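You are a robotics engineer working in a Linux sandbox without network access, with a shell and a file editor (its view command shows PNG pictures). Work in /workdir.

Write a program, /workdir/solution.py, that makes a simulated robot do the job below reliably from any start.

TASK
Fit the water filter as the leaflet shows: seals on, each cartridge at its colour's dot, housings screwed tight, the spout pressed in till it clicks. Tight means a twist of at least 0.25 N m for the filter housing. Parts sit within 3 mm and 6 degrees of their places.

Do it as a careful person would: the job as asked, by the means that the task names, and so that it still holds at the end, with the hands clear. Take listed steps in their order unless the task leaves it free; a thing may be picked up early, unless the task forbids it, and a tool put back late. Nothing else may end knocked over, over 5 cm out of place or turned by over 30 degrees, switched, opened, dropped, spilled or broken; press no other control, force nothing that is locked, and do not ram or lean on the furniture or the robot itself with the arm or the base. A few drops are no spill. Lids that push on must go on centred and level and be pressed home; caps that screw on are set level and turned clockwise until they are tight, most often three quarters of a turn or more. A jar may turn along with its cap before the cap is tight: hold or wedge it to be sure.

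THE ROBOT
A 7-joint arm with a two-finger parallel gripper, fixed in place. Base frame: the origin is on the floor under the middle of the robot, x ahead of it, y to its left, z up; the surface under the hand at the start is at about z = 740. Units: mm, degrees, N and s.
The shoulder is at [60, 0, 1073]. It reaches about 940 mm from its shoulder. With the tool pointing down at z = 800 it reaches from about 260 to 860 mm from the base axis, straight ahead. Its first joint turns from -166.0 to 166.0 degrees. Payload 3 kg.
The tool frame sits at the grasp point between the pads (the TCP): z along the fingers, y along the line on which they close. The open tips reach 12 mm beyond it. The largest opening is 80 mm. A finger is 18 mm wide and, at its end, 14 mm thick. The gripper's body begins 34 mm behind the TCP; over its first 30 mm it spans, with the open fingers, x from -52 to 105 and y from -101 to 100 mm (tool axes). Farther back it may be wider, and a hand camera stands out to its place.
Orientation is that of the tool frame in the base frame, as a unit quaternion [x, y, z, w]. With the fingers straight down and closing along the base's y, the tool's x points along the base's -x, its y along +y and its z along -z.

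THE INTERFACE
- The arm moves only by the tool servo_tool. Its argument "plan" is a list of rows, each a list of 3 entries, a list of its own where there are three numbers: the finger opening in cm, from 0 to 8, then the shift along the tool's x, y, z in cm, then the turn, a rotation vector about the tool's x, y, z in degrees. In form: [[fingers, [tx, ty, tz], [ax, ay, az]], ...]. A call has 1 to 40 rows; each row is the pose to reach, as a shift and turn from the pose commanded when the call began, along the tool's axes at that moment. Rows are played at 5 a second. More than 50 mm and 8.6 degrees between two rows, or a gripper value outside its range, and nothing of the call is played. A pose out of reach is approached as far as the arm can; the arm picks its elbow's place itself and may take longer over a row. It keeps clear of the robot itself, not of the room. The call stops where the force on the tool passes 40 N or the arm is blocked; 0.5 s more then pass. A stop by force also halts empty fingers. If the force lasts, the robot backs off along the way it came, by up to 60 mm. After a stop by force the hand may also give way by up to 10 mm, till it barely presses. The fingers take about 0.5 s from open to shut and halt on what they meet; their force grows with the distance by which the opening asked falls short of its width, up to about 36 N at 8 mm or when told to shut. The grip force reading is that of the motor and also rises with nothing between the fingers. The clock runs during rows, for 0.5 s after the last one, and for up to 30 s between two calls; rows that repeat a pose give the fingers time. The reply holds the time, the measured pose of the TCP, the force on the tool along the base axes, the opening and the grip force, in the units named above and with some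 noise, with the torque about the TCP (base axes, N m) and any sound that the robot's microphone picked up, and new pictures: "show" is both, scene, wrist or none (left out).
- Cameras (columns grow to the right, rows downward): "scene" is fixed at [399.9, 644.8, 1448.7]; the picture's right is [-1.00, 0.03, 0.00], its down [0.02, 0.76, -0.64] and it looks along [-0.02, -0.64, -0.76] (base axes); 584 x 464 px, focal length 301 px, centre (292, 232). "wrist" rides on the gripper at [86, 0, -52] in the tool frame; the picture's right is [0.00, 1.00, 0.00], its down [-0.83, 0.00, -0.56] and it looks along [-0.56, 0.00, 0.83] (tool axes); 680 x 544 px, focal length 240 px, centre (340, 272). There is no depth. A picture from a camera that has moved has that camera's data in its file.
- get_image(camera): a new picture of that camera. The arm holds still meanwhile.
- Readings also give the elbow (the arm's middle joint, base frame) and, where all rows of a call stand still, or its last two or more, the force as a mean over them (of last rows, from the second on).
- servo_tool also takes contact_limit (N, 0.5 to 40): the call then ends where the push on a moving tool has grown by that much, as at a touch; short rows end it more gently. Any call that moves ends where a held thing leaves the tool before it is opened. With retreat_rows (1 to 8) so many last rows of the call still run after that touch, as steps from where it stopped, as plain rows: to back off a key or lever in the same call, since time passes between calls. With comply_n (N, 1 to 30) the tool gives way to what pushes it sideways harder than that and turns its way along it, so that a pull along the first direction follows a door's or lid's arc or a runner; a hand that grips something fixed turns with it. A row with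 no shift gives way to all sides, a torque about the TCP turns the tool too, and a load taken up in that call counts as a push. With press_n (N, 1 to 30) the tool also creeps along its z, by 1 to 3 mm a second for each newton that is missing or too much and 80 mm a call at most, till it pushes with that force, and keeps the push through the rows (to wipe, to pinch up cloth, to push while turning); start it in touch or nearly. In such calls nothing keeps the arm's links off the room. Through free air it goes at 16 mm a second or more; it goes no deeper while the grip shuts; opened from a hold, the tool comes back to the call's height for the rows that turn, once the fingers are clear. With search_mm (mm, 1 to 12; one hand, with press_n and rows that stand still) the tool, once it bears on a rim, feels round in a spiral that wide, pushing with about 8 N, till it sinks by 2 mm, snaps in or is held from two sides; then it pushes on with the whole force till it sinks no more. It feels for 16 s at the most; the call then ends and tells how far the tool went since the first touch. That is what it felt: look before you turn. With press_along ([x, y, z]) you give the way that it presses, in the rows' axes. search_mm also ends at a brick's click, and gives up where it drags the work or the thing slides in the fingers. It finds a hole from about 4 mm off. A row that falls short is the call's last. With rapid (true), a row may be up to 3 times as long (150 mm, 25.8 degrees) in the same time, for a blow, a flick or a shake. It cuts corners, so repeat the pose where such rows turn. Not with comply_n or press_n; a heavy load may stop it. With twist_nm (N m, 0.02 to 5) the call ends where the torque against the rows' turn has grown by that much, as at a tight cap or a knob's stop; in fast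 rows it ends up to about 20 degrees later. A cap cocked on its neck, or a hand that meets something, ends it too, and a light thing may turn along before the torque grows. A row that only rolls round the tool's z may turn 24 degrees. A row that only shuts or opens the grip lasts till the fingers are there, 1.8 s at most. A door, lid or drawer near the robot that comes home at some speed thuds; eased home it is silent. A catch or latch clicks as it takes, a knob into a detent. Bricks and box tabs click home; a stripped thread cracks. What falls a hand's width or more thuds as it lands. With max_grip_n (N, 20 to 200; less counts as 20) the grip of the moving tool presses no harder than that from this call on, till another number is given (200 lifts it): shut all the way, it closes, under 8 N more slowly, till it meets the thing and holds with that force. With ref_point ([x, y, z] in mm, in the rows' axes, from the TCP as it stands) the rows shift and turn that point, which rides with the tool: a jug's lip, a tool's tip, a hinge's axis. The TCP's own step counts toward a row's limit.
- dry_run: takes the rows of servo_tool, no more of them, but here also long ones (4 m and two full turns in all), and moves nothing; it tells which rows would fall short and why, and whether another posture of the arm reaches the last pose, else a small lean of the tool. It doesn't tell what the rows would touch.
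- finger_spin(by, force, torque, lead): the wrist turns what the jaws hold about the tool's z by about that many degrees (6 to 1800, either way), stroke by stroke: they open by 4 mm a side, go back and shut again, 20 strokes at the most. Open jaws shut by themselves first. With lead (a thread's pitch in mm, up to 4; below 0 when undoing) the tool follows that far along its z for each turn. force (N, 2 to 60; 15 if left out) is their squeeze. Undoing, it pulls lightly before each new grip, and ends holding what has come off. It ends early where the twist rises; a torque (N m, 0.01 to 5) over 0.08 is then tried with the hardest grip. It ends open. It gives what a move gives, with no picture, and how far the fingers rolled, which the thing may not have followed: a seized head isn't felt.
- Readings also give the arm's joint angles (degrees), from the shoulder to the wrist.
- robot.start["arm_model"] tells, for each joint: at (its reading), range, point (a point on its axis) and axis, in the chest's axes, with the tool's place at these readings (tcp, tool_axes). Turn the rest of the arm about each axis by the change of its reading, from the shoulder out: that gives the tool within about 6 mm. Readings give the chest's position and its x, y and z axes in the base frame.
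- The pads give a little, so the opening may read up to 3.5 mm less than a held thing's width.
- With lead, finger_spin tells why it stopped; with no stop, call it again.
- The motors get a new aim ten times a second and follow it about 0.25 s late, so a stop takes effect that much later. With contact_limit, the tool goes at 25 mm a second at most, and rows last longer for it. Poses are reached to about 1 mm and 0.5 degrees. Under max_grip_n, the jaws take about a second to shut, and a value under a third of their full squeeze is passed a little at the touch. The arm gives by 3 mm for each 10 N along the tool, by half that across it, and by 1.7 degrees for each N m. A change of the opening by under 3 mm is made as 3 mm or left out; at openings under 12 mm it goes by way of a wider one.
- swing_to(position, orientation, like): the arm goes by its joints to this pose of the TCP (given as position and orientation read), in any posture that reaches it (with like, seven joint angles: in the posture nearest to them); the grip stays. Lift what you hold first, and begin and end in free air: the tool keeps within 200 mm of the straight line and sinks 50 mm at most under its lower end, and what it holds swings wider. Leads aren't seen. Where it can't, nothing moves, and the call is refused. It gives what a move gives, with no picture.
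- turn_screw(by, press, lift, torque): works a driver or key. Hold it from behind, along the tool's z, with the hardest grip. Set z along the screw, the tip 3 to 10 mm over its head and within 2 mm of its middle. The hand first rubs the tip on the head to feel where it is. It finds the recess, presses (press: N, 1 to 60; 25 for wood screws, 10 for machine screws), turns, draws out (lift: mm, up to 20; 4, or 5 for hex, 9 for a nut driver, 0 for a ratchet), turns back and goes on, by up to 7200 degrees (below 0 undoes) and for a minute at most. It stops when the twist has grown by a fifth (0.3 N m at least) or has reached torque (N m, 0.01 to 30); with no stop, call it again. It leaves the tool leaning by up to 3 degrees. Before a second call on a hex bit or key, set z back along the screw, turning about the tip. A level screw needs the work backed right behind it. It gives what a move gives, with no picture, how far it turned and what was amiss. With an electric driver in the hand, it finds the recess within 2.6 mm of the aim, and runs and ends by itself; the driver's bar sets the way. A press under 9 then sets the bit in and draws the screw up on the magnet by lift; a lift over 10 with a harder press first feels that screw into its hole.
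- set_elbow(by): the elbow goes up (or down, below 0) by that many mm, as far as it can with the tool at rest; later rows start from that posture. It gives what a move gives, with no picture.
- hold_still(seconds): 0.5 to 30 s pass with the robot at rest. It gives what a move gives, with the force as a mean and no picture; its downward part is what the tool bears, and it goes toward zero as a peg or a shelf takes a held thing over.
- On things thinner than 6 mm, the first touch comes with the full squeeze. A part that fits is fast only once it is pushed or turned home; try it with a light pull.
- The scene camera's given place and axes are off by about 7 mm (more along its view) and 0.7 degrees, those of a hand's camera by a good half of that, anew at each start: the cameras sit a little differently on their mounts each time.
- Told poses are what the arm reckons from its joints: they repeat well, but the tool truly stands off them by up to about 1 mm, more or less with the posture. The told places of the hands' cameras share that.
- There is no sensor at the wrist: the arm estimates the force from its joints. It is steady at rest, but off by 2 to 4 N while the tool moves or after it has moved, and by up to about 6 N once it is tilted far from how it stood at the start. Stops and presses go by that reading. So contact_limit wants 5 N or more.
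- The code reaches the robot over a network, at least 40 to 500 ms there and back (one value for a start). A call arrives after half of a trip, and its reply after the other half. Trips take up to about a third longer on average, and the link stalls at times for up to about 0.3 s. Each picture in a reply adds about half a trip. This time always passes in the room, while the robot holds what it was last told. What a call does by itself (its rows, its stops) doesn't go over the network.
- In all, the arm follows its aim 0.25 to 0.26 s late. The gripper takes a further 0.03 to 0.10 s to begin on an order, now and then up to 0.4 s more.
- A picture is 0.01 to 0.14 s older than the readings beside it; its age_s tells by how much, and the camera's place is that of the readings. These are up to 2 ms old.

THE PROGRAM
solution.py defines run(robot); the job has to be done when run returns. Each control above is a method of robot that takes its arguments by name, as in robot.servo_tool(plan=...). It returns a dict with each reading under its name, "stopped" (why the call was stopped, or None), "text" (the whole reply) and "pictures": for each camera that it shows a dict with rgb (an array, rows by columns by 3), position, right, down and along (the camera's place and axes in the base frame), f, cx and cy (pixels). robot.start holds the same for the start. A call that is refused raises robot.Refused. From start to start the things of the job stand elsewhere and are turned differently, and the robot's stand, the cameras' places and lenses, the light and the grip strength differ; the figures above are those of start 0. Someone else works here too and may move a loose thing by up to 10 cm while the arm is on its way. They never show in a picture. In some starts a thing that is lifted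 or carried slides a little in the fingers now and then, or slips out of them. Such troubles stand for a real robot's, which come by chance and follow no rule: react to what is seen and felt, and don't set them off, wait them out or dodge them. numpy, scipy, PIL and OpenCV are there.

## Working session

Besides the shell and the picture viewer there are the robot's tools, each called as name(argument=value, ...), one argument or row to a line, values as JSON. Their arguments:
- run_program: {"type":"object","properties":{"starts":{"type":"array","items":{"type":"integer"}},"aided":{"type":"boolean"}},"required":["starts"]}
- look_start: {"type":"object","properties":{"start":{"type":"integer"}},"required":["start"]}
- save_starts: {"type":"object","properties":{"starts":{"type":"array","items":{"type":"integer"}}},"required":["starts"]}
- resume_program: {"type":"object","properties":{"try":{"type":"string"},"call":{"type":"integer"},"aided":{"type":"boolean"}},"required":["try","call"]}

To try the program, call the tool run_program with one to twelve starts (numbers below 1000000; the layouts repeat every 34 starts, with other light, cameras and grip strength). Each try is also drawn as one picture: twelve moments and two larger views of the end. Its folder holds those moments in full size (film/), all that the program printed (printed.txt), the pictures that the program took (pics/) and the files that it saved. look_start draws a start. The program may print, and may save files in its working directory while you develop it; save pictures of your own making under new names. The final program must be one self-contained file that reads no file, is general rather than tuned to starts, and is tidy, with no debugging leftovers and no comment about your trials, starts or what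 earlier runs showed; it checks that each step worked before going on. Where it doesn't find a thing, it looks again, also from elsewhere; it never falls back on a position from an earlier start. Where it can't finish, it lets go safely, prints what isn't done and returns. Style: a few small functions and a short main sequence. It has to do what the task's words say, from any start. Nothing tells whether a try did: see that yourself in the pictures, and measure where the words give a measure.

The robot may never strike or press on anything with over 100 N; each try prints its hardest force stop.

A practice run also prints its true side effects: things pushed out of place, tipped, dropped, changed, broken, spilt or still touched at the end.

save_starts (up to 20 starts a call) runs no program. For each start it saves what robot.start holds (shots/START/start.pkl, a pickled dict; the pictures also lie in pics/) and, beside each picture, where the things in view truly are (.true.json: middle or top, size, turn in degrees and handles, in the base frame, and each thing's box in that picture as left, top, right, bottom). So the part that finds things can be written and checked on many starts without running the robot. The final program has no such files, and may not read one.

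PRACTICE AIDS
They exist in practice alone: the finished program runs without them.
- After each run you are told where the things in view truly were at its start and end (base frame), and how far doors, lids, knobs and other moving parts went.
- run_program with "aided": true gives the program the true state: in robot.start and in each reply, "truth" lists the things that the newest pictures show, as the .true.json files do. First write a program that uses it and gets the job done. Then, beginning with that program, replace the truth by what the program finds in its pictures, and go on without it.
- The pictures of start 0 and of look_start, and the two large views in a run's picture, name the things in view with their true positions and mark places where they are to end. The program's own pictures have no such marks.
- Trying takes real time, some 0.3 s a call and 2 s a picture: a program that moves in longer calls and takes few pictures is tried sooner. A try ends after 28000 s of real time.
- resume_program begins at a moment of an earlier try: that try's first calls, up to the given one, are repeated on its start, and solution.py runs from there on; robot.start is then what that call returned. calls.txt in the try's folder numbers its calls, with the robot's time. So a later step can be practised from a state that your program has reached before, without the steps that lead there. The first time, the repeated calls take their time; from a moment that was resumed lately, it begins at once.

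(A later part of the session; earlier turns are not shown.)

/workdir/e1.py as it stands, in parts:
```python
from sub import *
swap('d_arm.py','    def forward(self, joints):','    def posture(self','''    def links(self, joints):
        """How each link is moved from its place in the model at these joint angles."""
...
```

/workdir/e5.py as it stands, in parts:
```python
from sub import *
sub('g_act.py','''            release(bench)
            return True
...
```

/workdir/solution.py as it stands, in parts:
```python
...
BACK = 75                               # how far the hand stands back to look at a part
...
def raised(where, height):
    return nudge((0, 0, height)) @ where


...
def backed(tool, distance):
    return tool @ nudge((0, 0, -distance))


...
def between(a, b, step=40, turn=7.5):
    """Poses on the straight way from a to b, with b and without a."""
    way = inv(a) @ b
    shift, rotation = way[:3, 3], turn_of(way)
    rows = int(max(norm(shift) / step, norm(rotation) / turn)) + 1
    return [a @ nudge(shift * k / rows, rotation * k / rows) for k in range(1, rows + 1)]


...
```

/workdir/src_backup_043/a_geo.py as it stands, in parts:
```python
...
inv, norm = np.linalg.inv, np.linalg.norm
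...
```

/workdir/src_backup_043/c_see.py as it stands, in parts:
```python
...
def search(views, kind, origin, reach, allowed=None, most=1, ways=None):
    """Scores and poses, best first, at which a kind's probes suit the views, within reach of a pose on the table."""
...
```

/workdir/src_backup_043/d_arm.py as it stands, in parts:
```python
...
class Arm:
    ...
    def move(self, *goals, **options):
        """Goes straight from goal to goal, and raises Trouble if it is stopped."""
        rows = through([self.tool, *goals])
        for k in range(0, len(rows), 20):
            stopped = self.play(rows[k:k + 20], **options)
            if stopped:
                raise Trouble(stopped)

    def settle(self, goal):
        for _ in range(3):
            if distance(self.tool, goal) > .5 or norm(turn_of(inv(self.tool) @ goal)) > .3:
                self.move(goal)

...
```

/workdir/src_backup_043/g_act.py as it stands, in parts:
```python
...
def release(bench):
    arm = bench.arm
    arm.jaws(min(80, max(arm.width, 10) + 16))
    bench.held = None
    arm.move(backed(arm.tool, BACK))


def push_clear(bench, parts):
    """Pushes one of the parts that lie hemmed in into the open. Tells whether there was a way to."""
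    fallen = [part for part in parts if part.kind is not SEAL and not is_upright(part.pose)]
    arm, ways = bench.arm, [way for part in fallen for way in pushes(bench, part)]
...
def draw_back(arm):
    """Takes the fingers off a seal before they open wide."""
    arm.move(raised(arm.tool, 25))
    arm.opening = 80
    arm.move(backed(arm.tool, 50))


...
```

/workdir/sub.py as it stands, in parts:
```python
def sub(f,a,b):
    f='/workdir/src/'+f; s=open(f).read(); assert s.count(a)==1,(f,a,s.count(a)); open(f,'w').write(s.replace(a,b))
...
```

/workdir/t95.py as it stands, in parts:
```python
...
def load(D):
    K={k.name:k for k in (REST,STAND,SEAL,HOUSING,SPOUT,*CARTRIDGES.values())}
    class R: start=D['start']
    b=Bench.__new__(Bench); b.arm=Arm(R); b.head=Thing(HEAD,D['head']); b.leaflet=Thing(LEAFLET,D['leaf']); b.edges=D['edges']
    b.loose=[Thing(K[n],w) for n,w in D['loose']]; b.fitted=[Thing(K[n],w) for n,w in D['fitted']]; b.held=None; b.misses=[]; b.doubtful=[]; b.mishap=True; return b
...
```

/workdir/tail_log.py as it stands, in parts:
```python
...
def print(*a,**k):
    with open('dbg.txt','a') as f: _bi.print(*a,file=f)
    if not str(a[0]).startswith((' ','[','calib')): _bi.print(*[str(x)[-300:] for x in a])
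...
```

run_program(
  starts=[411,412,414,423,426,427,428],
)

```text
start 411: the program ran to its end; ended at 919 s after 379 calls; force stops 0; side effects: none; picture: runs/052_start411/film.png
truly, at the start (base frame, mm): black seal middle [749.0, 404.0, 754.0], turned -90.0 degrees; white cartridge middle [566.0, 543.0, 775.0], turned -131.0 degrees; black seal middle [749.0, 324.0, 754.0], turned -90.0 degrees; black cartridge middle [724.0, 496.0, 775.0], turned 178.0 degrees; black seal middle [749.0, 244.0, 754.0], turned -90.0 degrees; orange cartridge middle [504.0, 444.0, 775.0], turned 180.0 degrees; filter housing middle [487.0, 85.0, 767.0], turned -4.0 degrees; filter housing middle [563.0, -41.0, 767.0], turned -168.0 degrees; filter housing middle [690.0, 16.0, 767.0], turned 84.0 degrees; spout middle [750.0, 95.0, 818.0], turned -4.0 degrees; spout stand middle [752.0, 124.0, 754.0], turned -94.0 degrees
truly, at the end (base frame, mm): white cartridge middle [638.0, 375.0, 821.0], turned -139.0 degrees; black cartridge middle [638.0, 291.0, 821.0], turned -179.0 degrees; orange cartridge middle [638.0, 205.0, 821.0], turned 153.0 degrees; filter housing middle [638.0, 375.0, 825.0], turned -39.0 degrees; filter housing middle [638.0, 290.0, 825.0], turned -31.0 degrees; filter housing middle [638.0, 205.0, 825.0], turned -47.0 degrees; spout middle [610.0, 135.0, 841.0], turned -90.0 degrees; spout stand middle [751.0, 124.0, 754.0], turned -94.0 degrees; seal rest middle [749.0, 324.0, 746.0], turned -90.0 degrees; leaflet middle [917.0, 225.0, 873.0], turned -89.0 degrees

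start 412: the program ran to its end; ended at 1094 s after 465 calls; force stops 1, the hardest at 41 N; side effects: none; picture: runs/052_start412/film.png
truly, at the start (base frame, mm): black seal middle [513.0, -541.0, 754.0], turned -128.0 degrees; white cartridge middle [622.0, -276.0, 775.0], turned 60.0 degrees; black seal middle [464.0, -604.0, 754.0], turned -128.0 degrees; black cartridge middle [583.0, -447.0, 775.0], turned 50.0 degrees; black seal middle [415.0, -668.0, 754.0], turned -128.0 degrees; orange cartridge middle [389.0, -280.0, 775.0], turned 104.0 degrees; filter housing middle [116.0, -595.0, 767.0], turned -50.0 degrees; filter housing middle [118.0, -768.0, 767.0], turned -34.0 degrees; filter housing middle [205.0, -745.0, 790.0], turned -135.0 degrees; spout middle [307.0, -766.0, 818.0], turned -57.0 degrees; seal rest middle [464.0, -604.0, 746.0], turned -128.0 degrees
truly, at the end (base frame, mm): white cartridge middle [434.0, -469.0, 821.0], turned 42.0 degrees; black cartridge middle [373.0, -529.0, 821.0], turned 17.0 degrees; orange cartridge middle [313.0, -590.0, 821.0], turned 70.0 degrees; filter housing middle [433.0, -469.0, 825.0], turned -119.0 degrees; filter housing middle [313.0, -589.0, 825.0], turned -11.0 degrees; filter housing middle [373.0, -529.0, 825.0], turned -123.0 degrees; spout middle [244.0, -619.0, 841.0], turned -135.0 degrees; spout stand middle [332.0, -750.0, 754.0], turned -147.0 degrees; seal rest middle [465.0, -605.0, 746.0], turned -127.0 degrees; leaflet middle [551.0, -758.0, 873.0], turned -137.0 degrees
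A try failed: the housing is not where it was
A try failed: stopped in row 1: the held thing left the tool; the commanded pose is now the measured one

start 414: the program ran to its end; ended at 868 s after 381 calls; force stops 0; side effects: none; picture: runs/052_start414/film.png
truly, at the start (base frame, mm): black seal middle [757.0, 302.0, 754.0], turned -102.0 degrees; white cartridge middle [584.0, 498.0, 775.0], turned -155.0 degrees; black seal middle [740.0, 223.0, 754.0], turned -102.0 degrees; black cartridge middle [650.0, 447.0, 775.0], turned 179.0 degrees; black seal middle [724.0, 145.0, 754.0], turned -102.0 degrees; orange cartridge middle [575.0, 337.0, 775.0], turned 25.0 degrees; filter housing middle [557.0, -144.0, 767.0], turned -14.0 degrees; filter housing middle [676.0, -221.0, 767.0], turned 76.0 degrees; filter housing middle [688.0, -94.0, 790.0], turned -92.0 degrees; spout middle [752.0, -34.0, 818.0], turned 11.0 degrees; spout stand middle [747.0, -5.0, 754.0], turned -79.0 degrees; seal rest middle [740.0, 223.0, 746.0], turned -102.0 degrees
truly, at the end (base frame, mm): white cartridge middle [638.0, 275.0, 821.0], turned -176.0 degrees; black cartridge middle [638.0, 190.0, 821.0], turned 163.0 degrees; orange cartridge middle [638.0, 104.0, 821.0], turned 4.0 degrees; filter housing middle [638.0, 105.0, 825.0], turned -72.0 degrees; filter housing middle [638.0, 275.0, 825.0], turned -36.0 degrees; filter housing middle [638.0, 190.0, 825.0], turned -62.0 degrees; spout middle [610.0, 35.0, 841.0], turned -90.0 degrees; spout stand middle [747.0, -5.0, 754.0], turned -79.0 degrees; seal rest middle [738.0, 224.0, 746.0], turned -101.0 degrees; leaflet middle [917.0, 176.0, 873.0], turned -92.0 degrees

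start 423: the program ran to its end; ended at 958 s after 399 calls; force stops 0; side effects: none; picture: runs/052_start423/film.png
truly, at the start (base frame, mm): black seal middle [749.0, 150.0, 754.0], turned -101.0 degrees; white cartridge middle [494.0, 193.0, 775.0], turned 68.0 degrees; black seal middle [734.0, 72.0, 754.0], turned -101.0 degrees; black cartridge middle [608.0, 209.0, 775.0], turned -152.0 degrees; black seal middle [719.0, -7.0, 754.0], turned -101.0 degrees; orange cartridge middle [486.0, 132.0, 775.0], turned 89.0 degrees; filter housing middle [460.0, -337.0, 767.0], turned 7.0 degrees; filter housing middle [702.0, -451.0, 767.0], turned 110.0 degrees; filter housing middle [588.0, -357.0, 767.0], turned -180.0 degrees; spout middle [742.0, -219.0, 818.0], turned 1.0 degrees; seal rest middle [734.0, 72.0, 746.0], turned -101.0 degrees; spout stand middle [741.0, -189.0, 754.0], turned -89.0 degrees; leaflet middle [920.0, -14.0, 873.0], turned -87.0 degrees
truly, at the end (base frame, mm): white cartridge middle [638.0, 75.0, 821.0], turned 43.0 degrees; black cartridge middle [638.0, -10.0, 821.0], turned -172.0 degrees; orange cartridge middle [638.0, -94.0, 821.0], turned 61.0 degrees; filter housing middle [638.0, -95.0, 825.0], turned -82.0 degrees; filter housing middle [638.0, -10.0, 825.0], turned -67.0 degrees; filter housing middle [638.0, 75.0, 825.0], turned -34.0 degrees; spout middle [610.0, -165.0, 841.0], turned -91.0 degrees; spout stand middle [741.0, -189.0, 754.0], turned -88.0 degrees; seal rest middle [734.0, 72.0, 746.0], turned -101.0 degrees; leaflet middle [920.0, -14.0, 873.0], turned -87.0 degrees

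start 426: the program ran to its end; ended at 1038 s after 439 calls; force stops 0; side effects: none; picture: runs/052_start426/film.png
truly, at the start (base frame, mm): black seal middle [762.0, 192.0, 754.0], turned -92.0 degrees; white cartridge middle [538.0, 271.0, 775.0], turned -99.0 degrees; black seal middle [759.0, 112.0, 754.0], turned -92.0 degrees; black cartridge middle [692.0, 235.0, 775.0], turned -75.0 degrees; black seal middle [755.0, 32.0, 754.0], turned -92.0 degrees; orange cartridge middle [623.0, 291.0, 775.0], turned 71.0 degrees; filter housing middle [505.0, -134.0, 767.0], turned -164.0 degrees; filter housing middle [629.0, -321.0, 767.0], turned -93.0 degrees; filter housing middle [675.0, -185.0, 767.0], turned -48.0 degrees; spout middle [760.0, -109.0, 818.0], turned 0.0 degrees
truly, at the end (base frame, mm): white cartridge middle [638.0, 175.0, 821.0], turned -107.0 degrees; black cartridge middle [638.0, 91.0, 821.0], turned -100.0 degrees; orange cartridge middle [638.0, 5.0, 821.0], turned 54.0 degrees; filter housing middle [638.0, 5.0, 825.0], turned -22.0 degrees; filter housing middle [638.0, 90.0, 825.0], turned -45.0 degrees; filter housing middle [638.0, 175.0, 825.0], turned -31.0 degrees; spout middle [610.0, -64.0, 841.0], turned -91.0 degrees; spout stand middle [760.0, -80.0, 754.0], turned -90.0 degrees; seal rest middle [759.0, 114.0, 746.0], turned -92.0 degrees; leaflet middle [914.0, 105.0, 873.0], turned -90.0 degrees
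A try failed: the housing is not where it was

start 427: the program ran to its end; ended at 1223 s after 531 calls; force stops 0; side effects: none; picture: runs/052_start427/film.png
truly, at the start (base frame, mm): black seal middle [757.0, 311.0, 754.0], turned -92.0 degrees; white cartridge middle [548.0, 458.0, 775.0], turned 166.0 degrees; black seal middle [755.0, 231.0, 754.0], turned -92.0 degrees; black cartridge middle [631.0, 474.0, 775.0], turned -17.0 degrees; black seal middle [752.0, 151.0, 754.0], turned -92.0 degrees; orange cartridge middle [547.0, 264.0, 775.0], turned 54.0 degrees; filter housing middle [558.0, -80.0, 767.0], turned -139.0 degrees; filter housing middle [723.0, -199.0, 767.0], turned -166.0 degrees; filter housing middle [736.0, -109.0, 790.0], turned -92.0 degrees; spout middle [727.0, -3.0, 818.0], turned -18.0 degrees; spout stand middle [736.0, 26.0, 754.0], turned -108.0 degrees; seal rest middle [755.0, 231.0, 746.0], turned -92.0 degrees; leaflet middle [922.0, 161.0, 873.0], turned -91.0 degrees
truly, at the end (base frame, mm): white cartridge middle [638.0, 275.0, 821.0], turned 147.0 degrees; black cartridge middle [638.0, 190.0, 821.0], turned 112.0 degrees; orange cartridge middle [638.0, 105.0, 821.0], turned 45.0 degrees; filter housing middle [638.0, 190.0, 825.0], turned -38.0 degrees; filter housing middle [638.0, 105.0, 825.0], turned -166.0 degrees; filter housing middle [638.0, 275.0, 825.0], turned -61.0 degrees; spout middle [610.0, 35.0, 841.0], turned -91.0 degrees; spout stand middle [735.0, 26.0, 754.0], turned -108.0 degrees; seal rest middle [755.0, 229.0, 746.0], turned -92.0 degrees; leaflet middle [922.0, 161.0, 873.0], turned -91.0 degrees
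A try failed: stopped in row 20: the held thing left the tool; the commanded pose is now the measured one
A try failed: stopped in row 12: the held thing left the tool; the commanded pose is now the measured one
A try failed: stopped in row 11: the held thing left the tool; the commanded pose is now the measured one

start 428: the program ran to its end; ended at 1105 s after 398 calls; force stops 1, the hardest at 40 N; side effects: none; picture: runs/052_start428/film.png
truly, at the start (base frame, mm): black seal middle [750.0, 306.0, 754.0], turned -97.0 degrees; white cartridge middle [468.0, 452.0, 775.0], turned 102.0 degrees; black seal middle [740.0, 226.0, 754.0], turned -97.0 degrees; black cartridge middle [560.0, 286.0, 775.0], turned -75.0 degrees; orange cartridge middle [454.0, 259.0, 775.0], turned -87.0 degrees; filter housing middle [517.0, -53.0, 767.0], turned 2.0 degrees; filter housing middle [564.0, -211.0, 767.0], turned 102.0 degrees; filter housing middle [783.0, -92.0, 790.0], turned -127.0 degrees; spout middle [744.0, 9.0, 818.0], turned 9.0 degrees
truly, at the end (base frame, mm): white cartridge middle [638.0, 276.0, 821.0], turned 87.0 degrees; black cartridge middle [638.0, 191.0, 821.0], turned -56.0 degrees; orange cartridge middle [638.0, 106.0, 821.0], turned -114.0 degrees; filter housing middle [638.0, 105.0, 825.0], turned -59.0 degrees; filter housing middle [638.0, 190.0, 825.0], turned -48.0 degrees; filter housing middle [638.0, 275.0, 825.0], turned -93.0 degrees; spout middle [610.0, 35.0, 841.0], turned -90.0 degrees; spout stand middle [739.0, 39.0, 754.0], turned -81.0 degrees; seal rest middle [738.0, 225.0, 746.0], turned -97.0 degrees; leaflet middle [920.0, 190.0, 873.0], turned -90.0 degrees
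A try failed: stopped in row 4: the held thing left the tool; the commanded pose is now the measured one
```

```bash
cd /workdir && for d in runs/052_start412 runs/052_start428; do echo == $d; grep -n -B6 -A4 'passed its limit' $d/dbg.txt | cut -c1-200; done; grep -c 'passed its limit' runs/0[34]*/dbg.txt | grep -v ':0' | head -40
```

```text
== runs/052_start412
157-   #452 servo_tool [ 242.3 -617.6  907.6] 8.0 stopped in row 9: the force on the tool changed by as much as was asked; the commanded pos 
158-   lowered [-0.38  0.1   0.27] [-2.7, 0.4, 0.7] 
159-   press 15 [ 242.  -618.5  907.4] None [-5.2, 3.6, 14.6] 
160-   press 20 [ 241.6 -618.7  907.1] None [-5.2, 5.6, 20.2] 
161-   press 25 [ 242.1 -618.8  902.7] None [-5.6, 3.7, 21.4] 
162-   press 30 [ 241.1 -619.3  902.5] None [-7.6, 4.9, 29.5] 
163:   #457 servo_tool [ 242.3 -618.8  901.9] 8.0 stopped in row 14: the force on the tool passed its limit at 41 N (the readings are from a snap
164-   spout in filter head 0.66 0.0 
== runs/052_start428
98-   support 0.81
99-   take housing [ 580.08 -298.18  790.  ] moved [-0.73 -0.81  0.  ] 
100-   carry [(35, '126 126 127 128 129 130 142 167 216 217 218 219 220'), (40, '123 133 131 141 138 134 143 163 172 168 150 157 220 220 220')]
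101-   held [-0.17 -0.14  0.13] [-0.06  0.44  0.02] 0.68 0.7 
102-   #330 servo_tool [638.1 190.7 869.8] 52.6 stopped in row 13: the force on the tool changed by as much as was asked; the commanded po 
103-   lowered [-0.13  0.5  -0.53] [0.1, -0.5, 1.5] 
104:   #332 finger_spin [638.7 190.4 862.7] 52.9 the force on the tool passed its limit at 40 N (the readings are from after the stop); the 
105-   #333 finger_spin [638.5 190.2 862.5] 67.0 the twist at the wrist rose to the torque asked for 
106-   inspect housing [-0.48  0.81  0.32] 0.2 0.86 
107-[335] housing
108-   inspect housing [ 0.08 -0.11 -1.69] 0.6 0.28 
runs/031_start132/dbg.txt:2
runs/031_start137/dbg.txt:1
runs/032_start6/dbg.txt:2
runs/033_start142/dbg.txt:2
runs/033_start145/dbg.txt:2
runs/033_start148/dbg.txt:1
runs/034_start10/dbg.txt:1
runs/034_start9/dbg.txt:1
runs/035_start6/dbg.txt:1
runs/037_start153/dbg.txt:1
runs/038_start169/dbg.txt:1
runs/038_start170/dbg.txt:1
runs/038_start172/dbg.txt:1
runs/039_start176/dbg.txt:1
runs/039_start179/dbg.txt:1
runs/040_start183/dbg.txt:2
runs/040_start206/dbg.txt:1
runs/040_start227/dbg.txt:1
runs/041_start308/dbg.txt:1
runs/041_start332/dbg.txt:2
```

```bash
cd /workdir && python - <<'EOF'
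import glob,pickle,numpy as np
for f in sorted(glob.glob('runs/0[345]*/log.pkl')):
    if int(f[5:8])<34: continue
    L=pickle.load(open(f,'rb'))['log']
    for n,e in enumerate(L):
        if e.get('stopped') and 'passed its limit' in e['stopped']:
            a={k:v for k,v in e['args'].items() if k!='plan'}
            p=e['args'].get('plan')
            print(f[5:-8],n+1,e['call'],np.round(e['position']),e['width'],e['stopped'][:75].replace('the force on the tool passed its limit',''),a,(len(p),p[-1][0],np.round(p[-1][1],1)) if p else '')
EOF
```

```text
034_start10 67 servo_tool [624. 170. 799.] 5.4 stopped in row 11:  at 40 N (the read {'contact_limit': 7} (11, 0.0, array([-0.1,  0. ,  5.2]))
034_start9 62 servo_tool [637. 376. 801.] 47.0 stopped in row 3:  at 40 N (the readi {'press_n': 8, 'press_along': [0.0014347991831452332, -0.006161431917577954, 0.9999799888537915]} (9, 4.7, array([0., 0., 0.]))
035_start6 138 servo_tool [628. 112. 798.] 61.9 stopped in row 4:  at 40 N (the readi {'press_n': 10, 'press_along': [-0.0036319794287884726, 0.002611423225658097, 0.9999899945470282]} (22, 6.2, array([-0. , -0.5,  0. ]))
037_start153 89 servo_tool [698. 133. 798.] 62.0 stopped in row 4:  at 40 N (the readi {'press_n': 10, 'press_along': [0.00367078863974858, -0.0025531574580390103, 0.9999900032989114]} (22, 6.2, array([-0. ,  0.4,  0. ]))
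038_start169 339 finger_spin [638. -95. 864.] 52.8  at 40 N (the readings are from after {'by': 400, 'force': 20, 'torque': 0.4, 'lead': 3} 
038_start170 216 servo_tool [ 557. -174.  768.] 55.0 stopped in row 10:  at 40 N (the read {'contact_limit': 7} (10, 0.0, array([-0. , -0. ,  3.9]))
038_start172 312 servo_tool [ 692. -211.  870.] 52.1 stopped in row 12:  at 40 N (the read {'contact_limit': 7} (13, 0.0, array([0.1, 0. , 9.4]))
039_start176 80 servo_tool [637. 204. 798.] 61.5 stopped in row 5:  at 40 N (the readi {'press_n': 10, 'press_along': [0.004116262433710199, -0.0038764801560185924, 0.9999840145148204]} (22, 6.2, array([0.1, 0.4, 0. ]))
039_start179 81 servo_tool [636. 264. 798.] 7.7 stopped in row 2:  at 40 N (the readi {} (4, 1.2, array([ 0. ,  0.3, -0.1]))
040_start183 86 servo_tool [720. 327. 764.] 20.3 stopped in row 1:  at 40 N (the readi {} (1, 2.0, array([ 0.1, -0. ,  0.1]))
040_start206 78 servo_tool [ 702. -204.  798.] 61.9 stopped in row 4:  at 40 N (the readi {'press_n': 10, 'press_along': [-6.429955125955847e-17, -1.0422651070835093e-16, 1.0]} (22, 6.2, array([-0. ,  0.4, -0. ]))
040_start227 107 servo_tool [507.  10. 768.] 54.7 stopped in row 9:  at 40 N (the readi {'contact_limit': 7} (10, 0.0, array([ 0.1, -0. ,  3.9]))
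041_start308 130 servo_tool [ 334. -608.  768.] 54.7 stopped in row 10:  at 40 N (the read {'contact_limit': 7} (10, 0.0, array([-0.1, -0. ,  3.9]))
041_start332 60 servo_tool [632. 413. 798.] 62.4 stopped in row 5:  at 40 N (the readi {'press_n': 10, 'press_along': [0.004323731928619586, 0.0011419292003897513, 0.9999900006199616]} (22, 6.2, array([-0. ,  0.4, -0. ]))
041_start332 452 finger_spin [638. 254. 864.] 53.1  at 40 N (the readings are from after {'by': 400, 'force': 20, 'torque': 0.4, 'lead': 3} 
052_start412 457 servo_tool [ 242. -619.  902.] 8.0 stopped in row 14:  at 41 N (the read {} (21, 0.0, array([0. , 0.3, 0.8]))
052_start428 332 finger_spin [639. 190. 863.] 52.9  at 40 N (the readings are from after {'by': 400, 'force': 20, 'torque': 0.4, 'lead': 3} 
```

```bash
cd /workdir && python - <<'EOF'
from sub import sub
sub('d_arm.py','''    def settle(self, goal):
''','''    def ease(self, goal):
        """Goes slowly, as where the fingers may catch on something."""
        self.move(*between(self.tool, goal, 3))

    def settle(self, goal):
''')
sub('g_act.py','''    bench.held = None
    arm.move(backed(arm.tool, BACK))


def push_clear''','''    bench.held = None
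    back = backed(arm.tool, BACK)
    arm.ease(backed(arm.tool, 20))
    arm.move(back)


def push_clear''')
sub('g_act.py','''    arm.move(raised(arm.tool, 25))
    arm.opening = 80''','''    arm.ease(raised(arm.tool, 25))
    arm.opening = 80''')
EOF
diff -r src_backup_043 src; ./final.sh && cp solution.py final_053.py && diff final_043.py final_053.py | head -40; grep -c DEV solution.py
```

```text
diff -r src_backup_043/d_arm.py src/d_arm.py
113a114,117
>     def ease(self, goal):
>         """Goes slowly, as where the fingers may catch on something."""
>         self.move(*between(self.tool, goal, 3))
> 
diff -r src_backup_043/g_act.py src/g_act.py
119c119,121
<     arm.move(backed(arm.tool, BACK))
---
>     back = backed(arm.tool, BACK)
>     arm.ease(backed(arm.tool, 20))
>     arm.move(back)
220c222
<     arm.move(raised(arm.tool, 25))
---
>     arm.ease(raised(arm.tool, 25))
576a577,580
>     def ease(self, goal):
>         """Goes slowly, as where the fingers may catch on something."""
>         self.move(*between(self.tool, goal, 3))
> 
1179c1183,1185
<     arm.move(backed(arm.tool, BACK))
---
>     back = backed(arm.tool, BACK)
>     arm.ease(backed(arm.tool, 20))
>     arm.move(back)
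1278c1284
<     arm.move(raised(arm.tool, 25))
---
>     arm.ease(raised(arm.tool, 25))
0
```

run_program(
  starts=[434,435,436,437,438,439,440,441,442,443,444,445],
)

```text
start 434: the program ran to its end; ended at 931 s after 359 calls; force stops 0; side effects: none; picture: runs/053_start434/film.png
truly, at the start (base frame, mm): black seal middle [768.0, 449.0, 754.0], turned -95.0 degrees; white cartridge middle [522.0, 716.0, 775.0], turned 136.0 degrees; black seal middle [761.0, 369.0, 754.0], turned -95.0 degrees; black cartridge middle [751.0, 540.0, 775.0], turned -47.0 degrees; black seal middle [755.0, 289.0, 754.0], turned -95.0 degrees; orange cartridge middle [516.0, 512.0, 775.0], turned 102.0 degrees; filter housing middle [433.0, 145.0, 767.0], turned 178.0 degrees; filter housing middle [687.0, -31.0, 767.0], turned -55.0 degrees; filter housing middle [660.0, 77.0, 790.0], turned -60.0 degrees; spout middle [732.0, 153.0, 818.0], turned 1.0 degrees
truly, at the end (base frame, mm): white cartridge middle [638.0, 425.0, 821.0], turned 114.0 degrees; black cartridge middle [638.0, 340.0, 821.0], turned -163.0 degrees; orange cartridge middle [638.0, 255.0, 821.0], turned 69.0 degrees; filter housing middle [638.0, 255.0, 825.0], turned -38.0 degrees; filter housing middle [638.0, 340.0, 825.0], turned -31.0 degrees; filter housing middle [638.0, 425.0, 825.0], turned -34.0 degrees; spout middle [610.0, 185.0, 841.0], turned -90.0 degrees; spout stand middle [732.0, 182.0, 754.0], turned -89.0 degrees; seal rest middle [760.0, 368.0, 746.0], turned -95.0 degrees; leaflet middle [914.0, 270.0, 873.0], turned -89.0 degrees

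start 435: the program ran to its end; ended at 806 s after 332 calls; force stops 0; side effects: none; picture: runs/053_start435/film.png
truly, at the start (base frame, mm): black seal middle [767.0, 391.0, 754.0], turned -99.0 degrees; white cartridge middle [507.0, 515.0, 775.0], turned -152.0 degrees; black seal middle [754.0, 312.0, 754.0], turned -99.0 degrees; black cartridge middle [688.0, 518.0, 775.0], turned -49.0 degrees; black seal middle [741.0, 233.0, 754.0], turned -99.0 degrees; orange cartridge middle [536.0, 369.0, 775.0], turned -146.0 degrees; filter housing middle [401.0, 197.0, 767.0], turned 45.0 degrees; filter housing middle [538.0, -46.0, 790.0], turned -59.0 degrees; filter housing middle [628.0, 6.0, 767.0], turned 97.0 degrees; spout middle [760.0, 74.0, 818.0], turned 1.0 degrees
truly, at the end (base frame, mm): white cartridge middle [638.0, 375.0, 821.0], turned -168.0 degrees; black cartridge middle [638.0, 291.0, 821.0], turned -53.0 degrees; orange cartridge middle [638.0, 205.0, 821.0], turned -162.0 degrees; filter housing middle [638.0, 375.0, 825.0], turned -16.0 degrees; filter housing middle [638.0, 290.0, 825.0], turned -21.0 degrees; filter housing middle [638.0, 205.0, 825.0], turned -62.0 degrees; spout middle [610.0, 135.0, 841.0], turned -91.0 degrees; spout stand middle [759.0, 103.0, 754.0], turned -89.0 degrees; seal rest middle [753.0, 314.0, 746.0], turned -99.0 degrees; leaflet middle [923.0, 261.0, 873.0], turned -92.0 degrees

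start 436: the program ran to its end; ended at 1422 s after 574 calls; force stops 0; side effects: none; picture: runs/053_start436/film.png
truly, at the start (base frame, mm): black seal middle [739.0, 364.0, 754.0], turned -80.0 degrees; white cartridge middle [441.0, 347.0, 775.0], turned 100.0 degrees; black seal middle [753.0, 286.0, 754.0], turned -80.0 degrees; black cartridge middle [680.0, 475.0, 775.0], turned -82.0 degrees; black seal middle [767.0, 207.0, 754.0], turned -80.0 degrees; orange cartridge middle [545.0, 247.0, 775.0], turned 159.0 degrees; filter housing middle [536.0, 37.0, 767.0], turned -74.0 degrees; filter housing middle [752.0, -201.0, 767.0], turned 104.0 degrees; filter housing middle [659.0, -131.0, 790.0], turned -77.0 degrees; spout middle [758.0, 6.0, 818.0], turned 26.0 degrees
truly, at the end (base frame, mm): white cartridge middle [638.0, 275.0, 821.0], turned 78.0 degrees; black cartridge middle [638.0, 190.0, 821.0], turned -105.0 degrees; orange cartridge middle [638.0, 105.0, 821.0], turned 135.0 degrees; filter housing middle [638.0, 275.0, 825.0], turned -32.0 degrees; filter housing middle [638.0, 105.0, 825.0], turned -90.0 degrees; filter housing middle [638.0, 190.0, 825.0], turned -47.0 degrees; spout middle [610.0, 36.0, 841.0], turned -91.0 degrees; spout stand middle [745.0, 33.0, 754.0], turned -63.0 degrees; seal rest middle [752.0, 286.0, 746.0], turned -80.0 degrees; leaflet middle [924.0, 155.0, 873.0], turned -88.0 degrees
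A try failed: stopped in row 6: the held thing left the tool; the commanded pose is now the measured one
A try failed: stopped in row 12: the held thing left the tool; the commanded pose is now the measured one
A try failed: stopped in row 1: the held thing left the tool; the commanded pose is now the measured one

start 437: the program ran to its end; ended at 922 s after 354 calls; force stops 0; side effects: none; picture: runs/053_start437/film.png
truly, at the start (base frame, mm): black seal middle [757.0, 314.0, 754.0], turned -89.0 degrees; white cartridge middle [729.0, 519.0, 775.0], turned -22.0 degrees; black seal middle [758.0, 234.0, 754.0], turned -89.0 degrees; black cartridge middle [726.0, 413.0, 775.0], turned -96.0 degrees; black seal middle [760.0, 154.0, 754.0], turned -89.0 degrees; orange cartridge middle [451.0, 378.0, 775.0], turned -156.0 degrees; filter housing middle [489.0, -145.0, 767.0], turned 30.0 degrees; filter housing middle [740.0, -238.0, 767.0], turned -107.0 degrees; filter housing middle [665.0, -108.0, 767.0], turned -156.0 degrees; spout middle [758.0, -2.0, 818.0], turned -2.0 degrees; spout stand middle [759.0, 27.0, 754.0], turned -92.0 degrees; seal rest middle [758.0, 234.0, 746.0], turned -89.0 degrees; leaflet middle [918.0, 142.0, 873.0], turned -93.0 degrees
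truly, at the end (base frame, mm): white cartridge middle [638.0, 275.0, 821.0], turned -77.0 degrees; black cartridge middle [638.0, 190.0, 821.0], turned -106.0 degrees; orange cartridge middle [638.0, 105.0, 821.0], turned 165.0 degrees; filter housing middle [638.0, 275.0, 825.0], turned -17.0 degrees; filter housing middle [638.0, 190.0, 825.0], turned -64.0 degrees; filter housing middle [638.0, 105.0, 825.0], turned -57.0 degrees; spout middle [610.0, 36.0, 841.0], turned -91.0 degrees; spout stand middle [760.0, 28.0, 754.0], turned -92.0 degrees; seal rest middle [758.0, 233.0, 746.0], turned -89.0 degrees; leaflet middle [918.0, 142.0, 873.0], turned -93.0 degrees

start 438: the program ran to its end; ended at 1147 s after 444 calls; force stops 0; side effects: none; picture: runs/053_start438/film.png
truly, at the start (base frame, mm): black seal middle [39.0, 803.0, 754.0], turned -9.0 degrees; white cartridge middle [-119.0, 635.0, 775.0], turned 90.0 degrees; black seal middle [118.0, 792.0, 754.0], turned -9.0 degrees; black cartridge middle [-51.0, 750.0, 775.0], turned 124.0 degrees; black seal middle [197.0, 780.0, 754.0], turned -9.0 degrees; orange cartridge middle [32.0, 598.0, 775.0], turned -26.0 degrees; filter housing middle [376.0, 446.0, 767.0], turned 94.0 degrees; filter housing middle [488.0, 618.0, 767.0], turned 116.0 degrees; filter housing middle [468.0, 735.0, 790.0], turned 9.0 degrees; spout middle [354.0, 793.0, 818.0], turned 88.0 degrees
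truly, at the end (base frame, mm): white cartridge middle [75.0, 688.0, 821.0], turned 76.0 degrees; black cartridge middle [160.0, 688.0, 821.0], turned 127.0 degrees; filter housing middle [160.0, 688.0, 825.0], turned 19.0 degrees; filter housing middle [75.0, 688.0, 825.0], turned 19.0 degrees; filter housing middle [245.0, 688.0, 825.0], turned 57.0 degrees; spout middle [315.0, 660.0, 841.0], turned 0.0 degrees; spout stand middle [324.0, 794.0, 754.0], turned -2.0 degrees; seal rest middle [132.0, 787.0, 746.0], turned -8.0 degrees; leaflet middle [148.0, 977.0, 873.0], turned 1.0 degrees
A try failed: stopped in row 10: the held thing left the tool; the commanded pose is now the measured one

start 439: the program ran to its end; ended at 1062 s after 440 calls; force stops 0; side effects: none; picture: runs/053_start439/film.png
truly, at the start (base frame, mm): black seal middle [842.0, -199.0, 754.0], turned -136.0 degrees; white cartridge middle [791.0, -9.0, 775.0], turned -149.0 degrees; black seal middle [784.0, -254.0, 754.0], turned -136.0 degrees; black cartridge middle [929.0, -158.0, 775.0], turned 100.0 degrees; black seal middle [727.0, -309.0, 754.0], turned -136.0 degrees; orange cartridge middle [686.0, 28.0, 775.0], turned -44.0 degrees; filter housing middle [371.0, -351.0, 767.0], turned -11.0 degrees; filter housing middle [409.0, -552.0, 767.0], turned 0.0 degrees; filter housing middle [485.0, -412.0, 767.0], turned -150.0 degrees; spout middle [633.0, -444.0, 818.0], turned -42.0 degrees
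truly, at the end (base frame, mm): white cartridge middle [752.0, -151.0, 821.0], turned -163.0 degrees; black cartridge middle [691.0, -211.0, 821.0], turned 37.0 degrees; orange cartridge middle [632.0, -271.0, 821.0], turned -71.0 degrees; filter housing middle [692.0, -211.0, 825.0], turned -82.0 degrees; filter housing middle [631.0, -271.0, 825.0], turned -87.0 degrees; filter housing middle [752.0, -151.0, 825.0], turned -65.0 degrees; spout middle [562.0, -300.0, 841.0], turned -135.0 degrees; spout stand middle [653.0, -422.0, 754.0], turned -132.0 degrees; seal rest middle [787.0, -253.0, 746.0], turned -136.0 degrees
A try failed: the housing is not where it was

start 440: the program ran to its end; ended at 839 s after 360 calls; force stops 0; side effects: none; picture: runs/053_start440/film.png
truly, at the start (base frame, mm): black seal middle [758.0, 332.0, 754.0], turned -88.0 degrees; white cartridge middle [502.0, 482.0, 775.0], turned -64.0 degrees; black seal middle [761.0, 252.0, 754.0], turned -88.0 degrees; black cartridge middle [743.0, 428.0, 775.0], turned -34.0 degrees; black seal middle [764.0, 172.0, 754.0], turned -88.0 degrees; orange cartridge middle [489.0, 303.0, 775.0], turned -116.0 degrees; filter housing middle [464.0, -66.0, 767.0], turned -158.0 degrees; filter housing middle [678.0, -210.0, 767.0], turned -177.0 degrees; filter housing middle [671.0, -51.0, 767.0], turned -88.0 degrees; spout middle [757.0, -29.0, 818.0], turned 2.0 degrees
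truly, at the end (base frame, mm): white cartridge middle [638.0, 275.0, 821.0], turned -80.0 degrees; black cartridge middle [638.0, 191.0, 821.0], turned -57.0 degrees; orange cartridge middle [638.0, 105.0, 821.0], turned -135.0 degrees; filter housing middle [638.0, 275.0, 825.0], turned -24.0 degrees; filter housing middle [638.0, 190.0, 825.0], turned -26.0 degrees; filter housing middle [638.0, 105.0, 825.0], turned -46.0 degrees; spout middle [610.0, 36.0, 841.0], turned -91.0 degrees; spout stand middle [755.0, 0.0, 754.0], turned -87.0 degrees; seal rest middle [763.0, 250.0, 746.0], turned -88.0 degrees; leaflet middle [915.0, 195.0, 873.0], turned -92.0 degrees

start 441: the program ran to its end; ended at 1306 s after 468 calls; force stops 0; side effects: none; picture: runs/053_start441/film.png
truly, at the start (base frame, mm): black seal middle [759.0, 97.0, 754.0], turned -96.0 degrees; white cartridge middle [506.0, 294.0, 775.0], turned -7.0 degrees; black seal middle [750.0, 18.0, 754.0], turned -96.0 degrees; black cartridge middle [628.0, 194.0, 775.0], turned -88.0 degrees; black seal middle [741.0, -62.0, 754.0], turned -96.0 degrees; orange cartridge middle [530.0, 71.0, 775.0], turned 23.0 degrees; filter housing middle [512.0, -276.0, 767.0], turned -47.0 degrees; filter housing middle [527.0, -431.0, 767.0], turned 76.0 degrees; filter housing middle [671.0, -326.0, 767.0], turned -110.0 degrees; spout middle [726.0, -203.0, 818.0], turned -13.0 degrees; spout stand middle [732.0, -174.0, 754.0], turned -103.0 degrees
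truly, at the end (base frame, mm): white cartridge middle [638.0, 76.0, 821.0], turned -27.0 degrees; black cartridge middle [638.0, -10.0, 821.0], turned -107.0 degrees; orange cartridge middle [639.0, -95.0, 821.0], turned 12.0 degrees; filter housing middle [638.0, -10.0, 825.0], turned -83.0 degrees; filter housing middle [638.0, -95.0, 825.0], turned -78.0 degrees; filter housing middle [638.0, 75.0, 825.0], turned -24.0 degrees; spout middle [610.0, -165.0, 841.0], turned -90.0 degrees; spout stand middle [732.0, -174.0, 754.0], turned -103.0 degrees; seal rest middle [750.0, 17.0, 746.0], turned -96.0 degrees; leaflet middle [927.0, -102.0, 873.0], turned -89.0 degrees
A try failed: stopped in row 9: the held thing left the tool; the commanded pose is now the measured one

start 442: the program ran to its end; ended at 825 s after 336 calls; force stops 0; side effects: none; picture: runs/053_start442/film.png
truly, at the start (base frame, mm): black seal middle [727.0, 327.0, 754.0], turned -81.0 degrees; white cartridge middle [641.0, 460.0, 775.0], turned 84.0 degrees; black seal middle [739.0, 247.0, 754.0], turned -81.0 degrees; black cartridge middle [596.0, 398.0, 775.0], turned 103.0 degrees; black seal middle [751.0, 168.0, 754.0], turned -81.0 degrees; orange cartridge middle [423.0, 302.0, 775.0], turned -91.0 degrees; filter housing middle [455.0, -57.0, 767.0], turned 119.0 degrees; filter housing middle [633.0, -210.0, 767.0], turned -90.0 degrees; filter housing middle [710.0, -90.0, 767.0], turned -6.0 degrees; spout middle [774.0, 0.0, 818.0], turned 1.0 degrees
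truly, at the end (base frame, mm): white cartridge middle [638.0, 276.0, 821.0], turned 70.0 degrees; black cartridge middle [638.0, 191.0, 821.0], turned 82.0 degrees; orange cartridge middle [638.0, 106.0, 821.0], turned -120.0 degrees; filter housing middle [638.0, 190.0, 825.0], turned -44.0 degrees; filter housing middle [638.0, 105.0, 825.0], turned -56.0 degrees; filter housing middle [638.0, 275.0, 825.0], turned -43.0 degrees; spout middle [610.0, 35.0, 841.0], turned -90.0 degrees; spout stand middle [773.0, 29.0, 754.0], turned -89.0 degrees; seal rest middle [740.0, 247.0, 746.0], turned -82.0 degrees; leaflet middle [927.0, 157.0, 873.0], turned -92.0 degrees

start 443: the program ran to its end; ended at 898 s after 355 calls; force stops 0; side effects: none; picture: runs/053_start443/film.png
truly, at the start (base frame, mm): black seal middle [787.0, 219.0, 754.0], turned -94.0 degrees; white cartridge middle [539.0, 395.0, 775.0], turned -154.0 degrees; black seal middle [781.0, 139.0, 754.0], turned -94.0 degrees; black cartridge middle [722.0, 303.0, 775.0], turned 169.0 degrees; black seal middle [775.0, 60.0, 754.0], turned -94.0 degrees; orange cartridge middle [433.0, 202.0, 775.0], turned -19.0 degrees; filter housing middle [441.0, -174.0, 767.0], turned -173.0 degrees; filter housing middle [532.0, -344.0, 767.0], turned -10.0 degrees; filter housing middle [677.0, -261.0, 767.0], turned -85.0 degrees; spout middle [760.0, -146.0, 818.0], turned 18.0 degrees
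truly, at the end (base frame, mm): white cartridge middle [638.0, 175.0, 821.0], turned -168.0 degrees; black cartridge middle [638.0, 90.0, 821.0], turned 149.0 degrees; orange cartridge middle [638.0, 5.0, 821.0], turned -42.0 degrees; filter housing middle [638.0, 90.0, 825.0], turned -73.0 degrees; filter housing middle [638.0, 5.0, 825.0], turned -63.0 degrees; filter housing middle [638.0, 175.0, 825.0], turned -44.0 degrees; spout middle [610.0, -65.0, 841.0], turned -91.0 degrees; spout stand middle [751.0, -118.0, 754.0], turned -72.0 degrees; seal rest middle [781.0, 141.0, 746.0], turned -94.0 degrees; leaflet middle [932.0, 29.0, 873.0], turned -90.0 degrees

start 444: the program ran to its end; ended at 897 s after 389 calls; force stops 0; side effects: none; picture: runs/053_start444/film.png
truly, at the start (base frame, mm): black seal middle [833.0, -225.0, 754.0], turned -132.0 degrees; white cartridge middle [845.0, -34.0, 775.0], turned 66.0 degrees; black seal middle [779.0, -285.0, 754.0], turned -132.0 degrees; black cartridge middle [911.0, -83.0, 775.0], turned 88.0 degrees; black seal middle [726.0, -344.0, 754.0], turned -132.0 degrees; orange cartridge middle [680.0, -45.0, 775.0], turned 5.0 degrees; filter housing middle [447.0, -280.0, 767.0], turned 57.0 degrees; filter housing middle [419.0, -447.0, 790.0], turned -145.0 degrees; filter housing middle [526.0, -542.0, 767.0], turned 67.0 degrees; spout middle [608.0, -432.0, 818.0], turned -60.0 degrees; spout stand middle [634.0, -417.0, 754.0], turned -150.0 degrees
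truly, at the end (base frame, mm): white cartridge middle [752.0, -150.0, 821.0], turned 64.0 degrees; black cartridge middle [692.0, -210.0, 821.0], turned 156.0 degrees; orange cartridge middle [632.0, -271.0, 821.0], turned -12.0 degrees; filter housing middle [752.0, -151.0, 825.0], turned -74.0 degrees; filter housing middle [631.0, -271.0, 825.0], turned -117.0 degrees; filter housing middle [692.0, -211.0, 825.0], turned -93.0 degrees; spout middle [562.0, -300.0, 841.0], turned -135.0 degrees; spout stand middle [634.0, -416.0, 754.0], turned -150.0 degrees; seal rest middle [779.0, -284.0, 746.0], turned -132.0 degrees; leaflet middle [872.0, -435.0, 873.0], turned -136.0 degrees
A try failed: the housing is not where it was

start 445: the program ran to its end; ended at 1209 s after 539 calls; force stops 0; side effects: none; picture: runs/053_start445/film.png
truly, at the start (base frame, mm): black seal middle [749.0, 404.0, 754.0], turned -90.0 degrees; white cartridge middle [566.0, 543.0, 775.0], turned -131.0 degrees; black seal middle [749.0, 324.0, 754.0], turned -90.0 degrees; black cartridge middle [724.0, 496.0, 775.0], turned 178.0 degrees; black seal middle [749.0, 244.0, 754.0], turned -90.0 degrees; orange cartridge middle [504.0, 444.0, 775.0], turned 180.0 degrees; filter housing middle [487.0, 85.0, 767.0], turned -4.0 degrees; filter housing middle [563.0, -40.0, 767.0], turned -168.0 degrees; filter housing middle [690.0, 16.0, 767.0], turned 84.0 degrees; spout middle [750.0, 95.0, 818.0], turned -4.0 degrees
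truly, at the end (base frame, mm): white cartridge middle [638.0, 376.0, 821.0], turned -141.0 degrees; black cartridge middle [638.0, 291.0, 821.0], turned 160.0 degrees; orange cartridge middle [638.0, 206.0, 821.0], turned 151.0 degrees; filter housing middle [638.0, 375.0, 825.0], turned -85.0 degrees; filter housing middle [638.0, 290.0, 825.0], turned -27.0 degrees; filter housing middle [638.0, 205.0, 825.0], turned -58.0 degrees; spout middle [610.0, 135.0, 841.0], turned -89.0 degrees; spout stand middle [752.0, 124.0, 754.0], turned -94.0 degrees; seal rest middle [749.0, 324.0, 746.0], turned -90.0 degrees; leaflet middle [917.0, 226.0, 873.0], turned -89.0 degrees
A try failed: the housing is not where it was
A try failed: stopped in row 9: the held thing left the tool; the commanded pose is now the measured one
```

View /workdir/runs/053_start438/film.png

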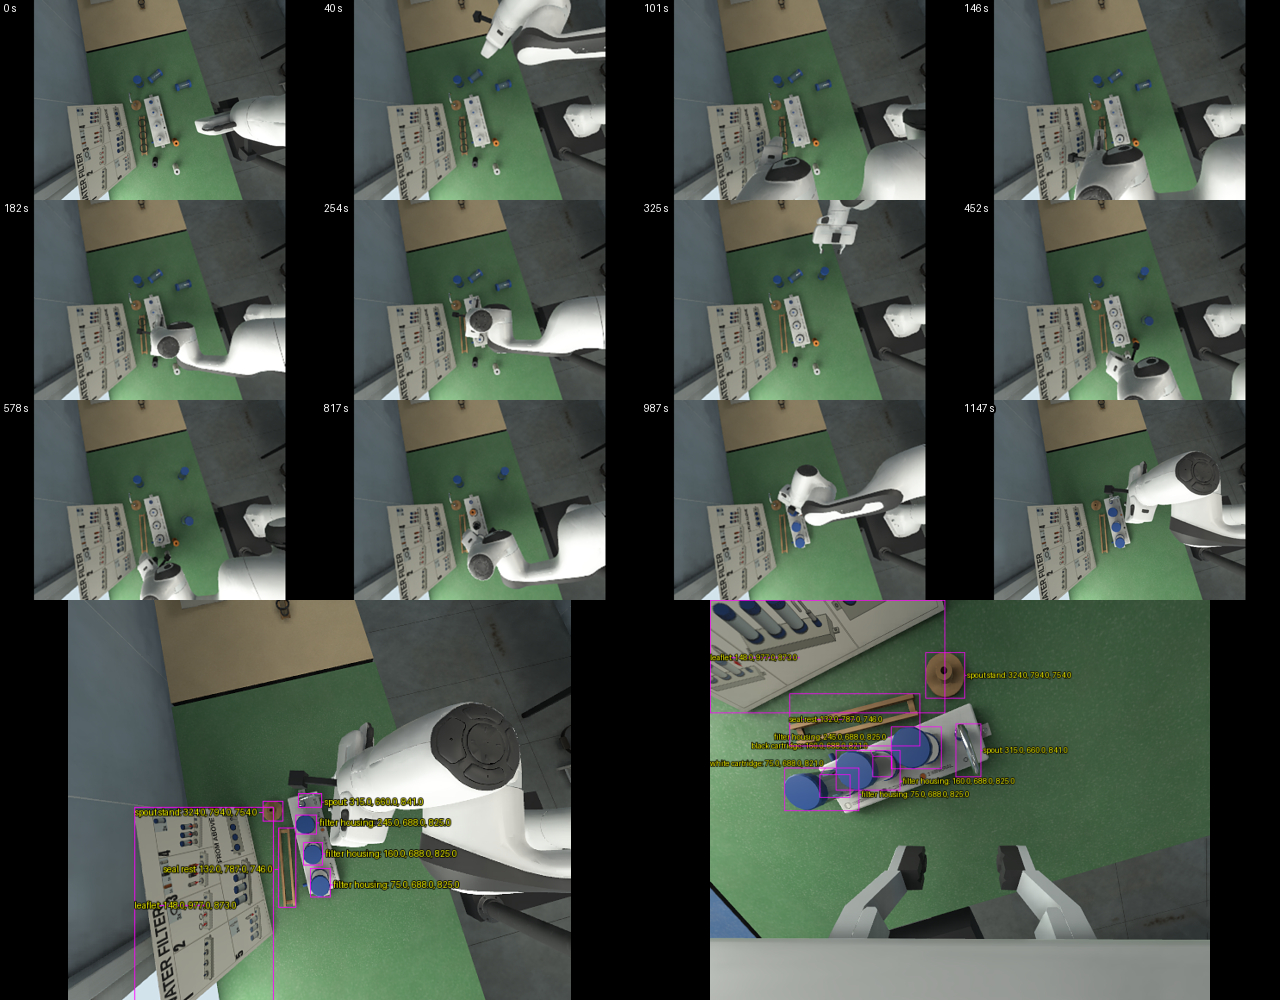

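```bash
cd /workdir && ls runs/053_start438/pics | tail -40; ls runs/053_start438/film
```

```text
321_wrist.json
321_wrist.png
329_wrist.json
329_wrist.png
333_wrist.json
333_wrist.png
337_wrist.json
337_wrist.png
349_wrist.json
349_wrist.png
357_wrist.json
357_wrist.png
361_wrist.json
361_wrist.png
366_wrist.json
366_wrist.png
379_wrist.json
379_wrist.png
389_wrist.json
389_wrist.png
393_wrist.json
393_wrist.png
397_wrist.json
397_wrist.png
406_wrist.json
406_wrist.png
416_wrist.json
416_wrist.png
420_wrist.json
420_wrist.png
424_wrist.json
424_wrist.png
438_wrist.json
438_wrist.png
461_wrist.json
461_wrist.png
465_wrist.json
465_wrist.png
491_wrist.json
491_wrist.png
00_0s.png
01_40s.png
02_101s.png
03_146s.png
04_182s.png
05_254s.png
06_325s.png
07_452s.png
08_578s.png
09_817s.png
10_987s.png
11_1147s.png
```

```bash
cd /workdir && cat > t107.py <<'EOF'
import glob,json,re,sys,numpy as np,cv2
heads={434:(638,340),435:(638,290),436:(638,190),437:(638,190),438:(160,688),439:(692,-211),440:(638,190),441:(638,-10),442:(638,190),443:(638,90),444:(692,-211),445:(638,290)}
tiles=[]
for s,(hx,hy) in heads.items():
    d=f'runs/053_start{s}'
    fs=sorted(glob.glob(d+'/pics/*_wrist.png'),key=lambda f:int(re.search(r'(\d+)_wrist',f).group(1)))
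    calls=[l.split() for l in open(d+'/calls.txt') if l[0].isdigit()]
    best=None
    for f in fs:
        j=json.load(open(f[:-3]+'json')); im=cv2.imread(f)
        P,R,D,A=[np.array(j[k],float) for k in ('position','right','down','along')]
        def px(p):
            v=np.array(p)-P; return np.array([v@R,v@D])/(v@A)*j['f']+(j['cx'],j['cy'])
        if np.linalg.norm(P[:2]-(hx,hy))>260 or P[2]<930: continue
        c=px((hx,hy,800))
        if not(110<c[0]<570 and 70<c[1]<330): continue
        x0,y0=int(np.clip(c[0]-160,0,360)),int(np.clip(c[1]-130,0,284))
        crop=im[y0:y0+260,x0:x0+320]
        hsv=cv2.cvtColor(crop,cv2.COLOR_BGR2HSV)
        # orange cartridge on the head and no housing on it yet
        u=np.array([0,1.]) if hx==638 else np.array([1.,0]) if hx==160 else np.array([.707,.707])
        cols=[]
        for k in (-85,0,85):
            q=px((hx+k*u[0],hy+k*u[1],835)).astype(int)
            if not(0<=q[0]<680 and 0<=q[1]<544): break
            cols.append(cv2.cvtColor(im[q[1]:q[1]+1,q[0]:q[0]+1],cv2.COLOR_BGR2HSV)[0,0].astype(int))
        if len(cols)<3: continue
        if any(c[0]<25 and c[1]>110 for c in cols) and any(c[2]<70 for c in cols) and not any(95<c[0]<125 and c[1]>110 and c[2]>60 for c in cols):
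            best=(f,crop.copy())
    if best is None: print(s,'none'); tiles.append(np.zeros((260,320,3),np.uint8)); continue
    cv2.putText(best[1],f'{s} {best[0][-13:-10]}',(4,16),0,.55,(0,255,255),1); tiles.append(best[1])
m=np.vstack([np.hstack(tiles[k:k+4]) for k in (0,4,8)])
cv2.imwrite('m.png',cv2.resize(m,None,fx=1.25,fy=1.25,interpolation=cv2.INTER_CUBIC))
EOF
python t107.py
```

```text
(no output)
```

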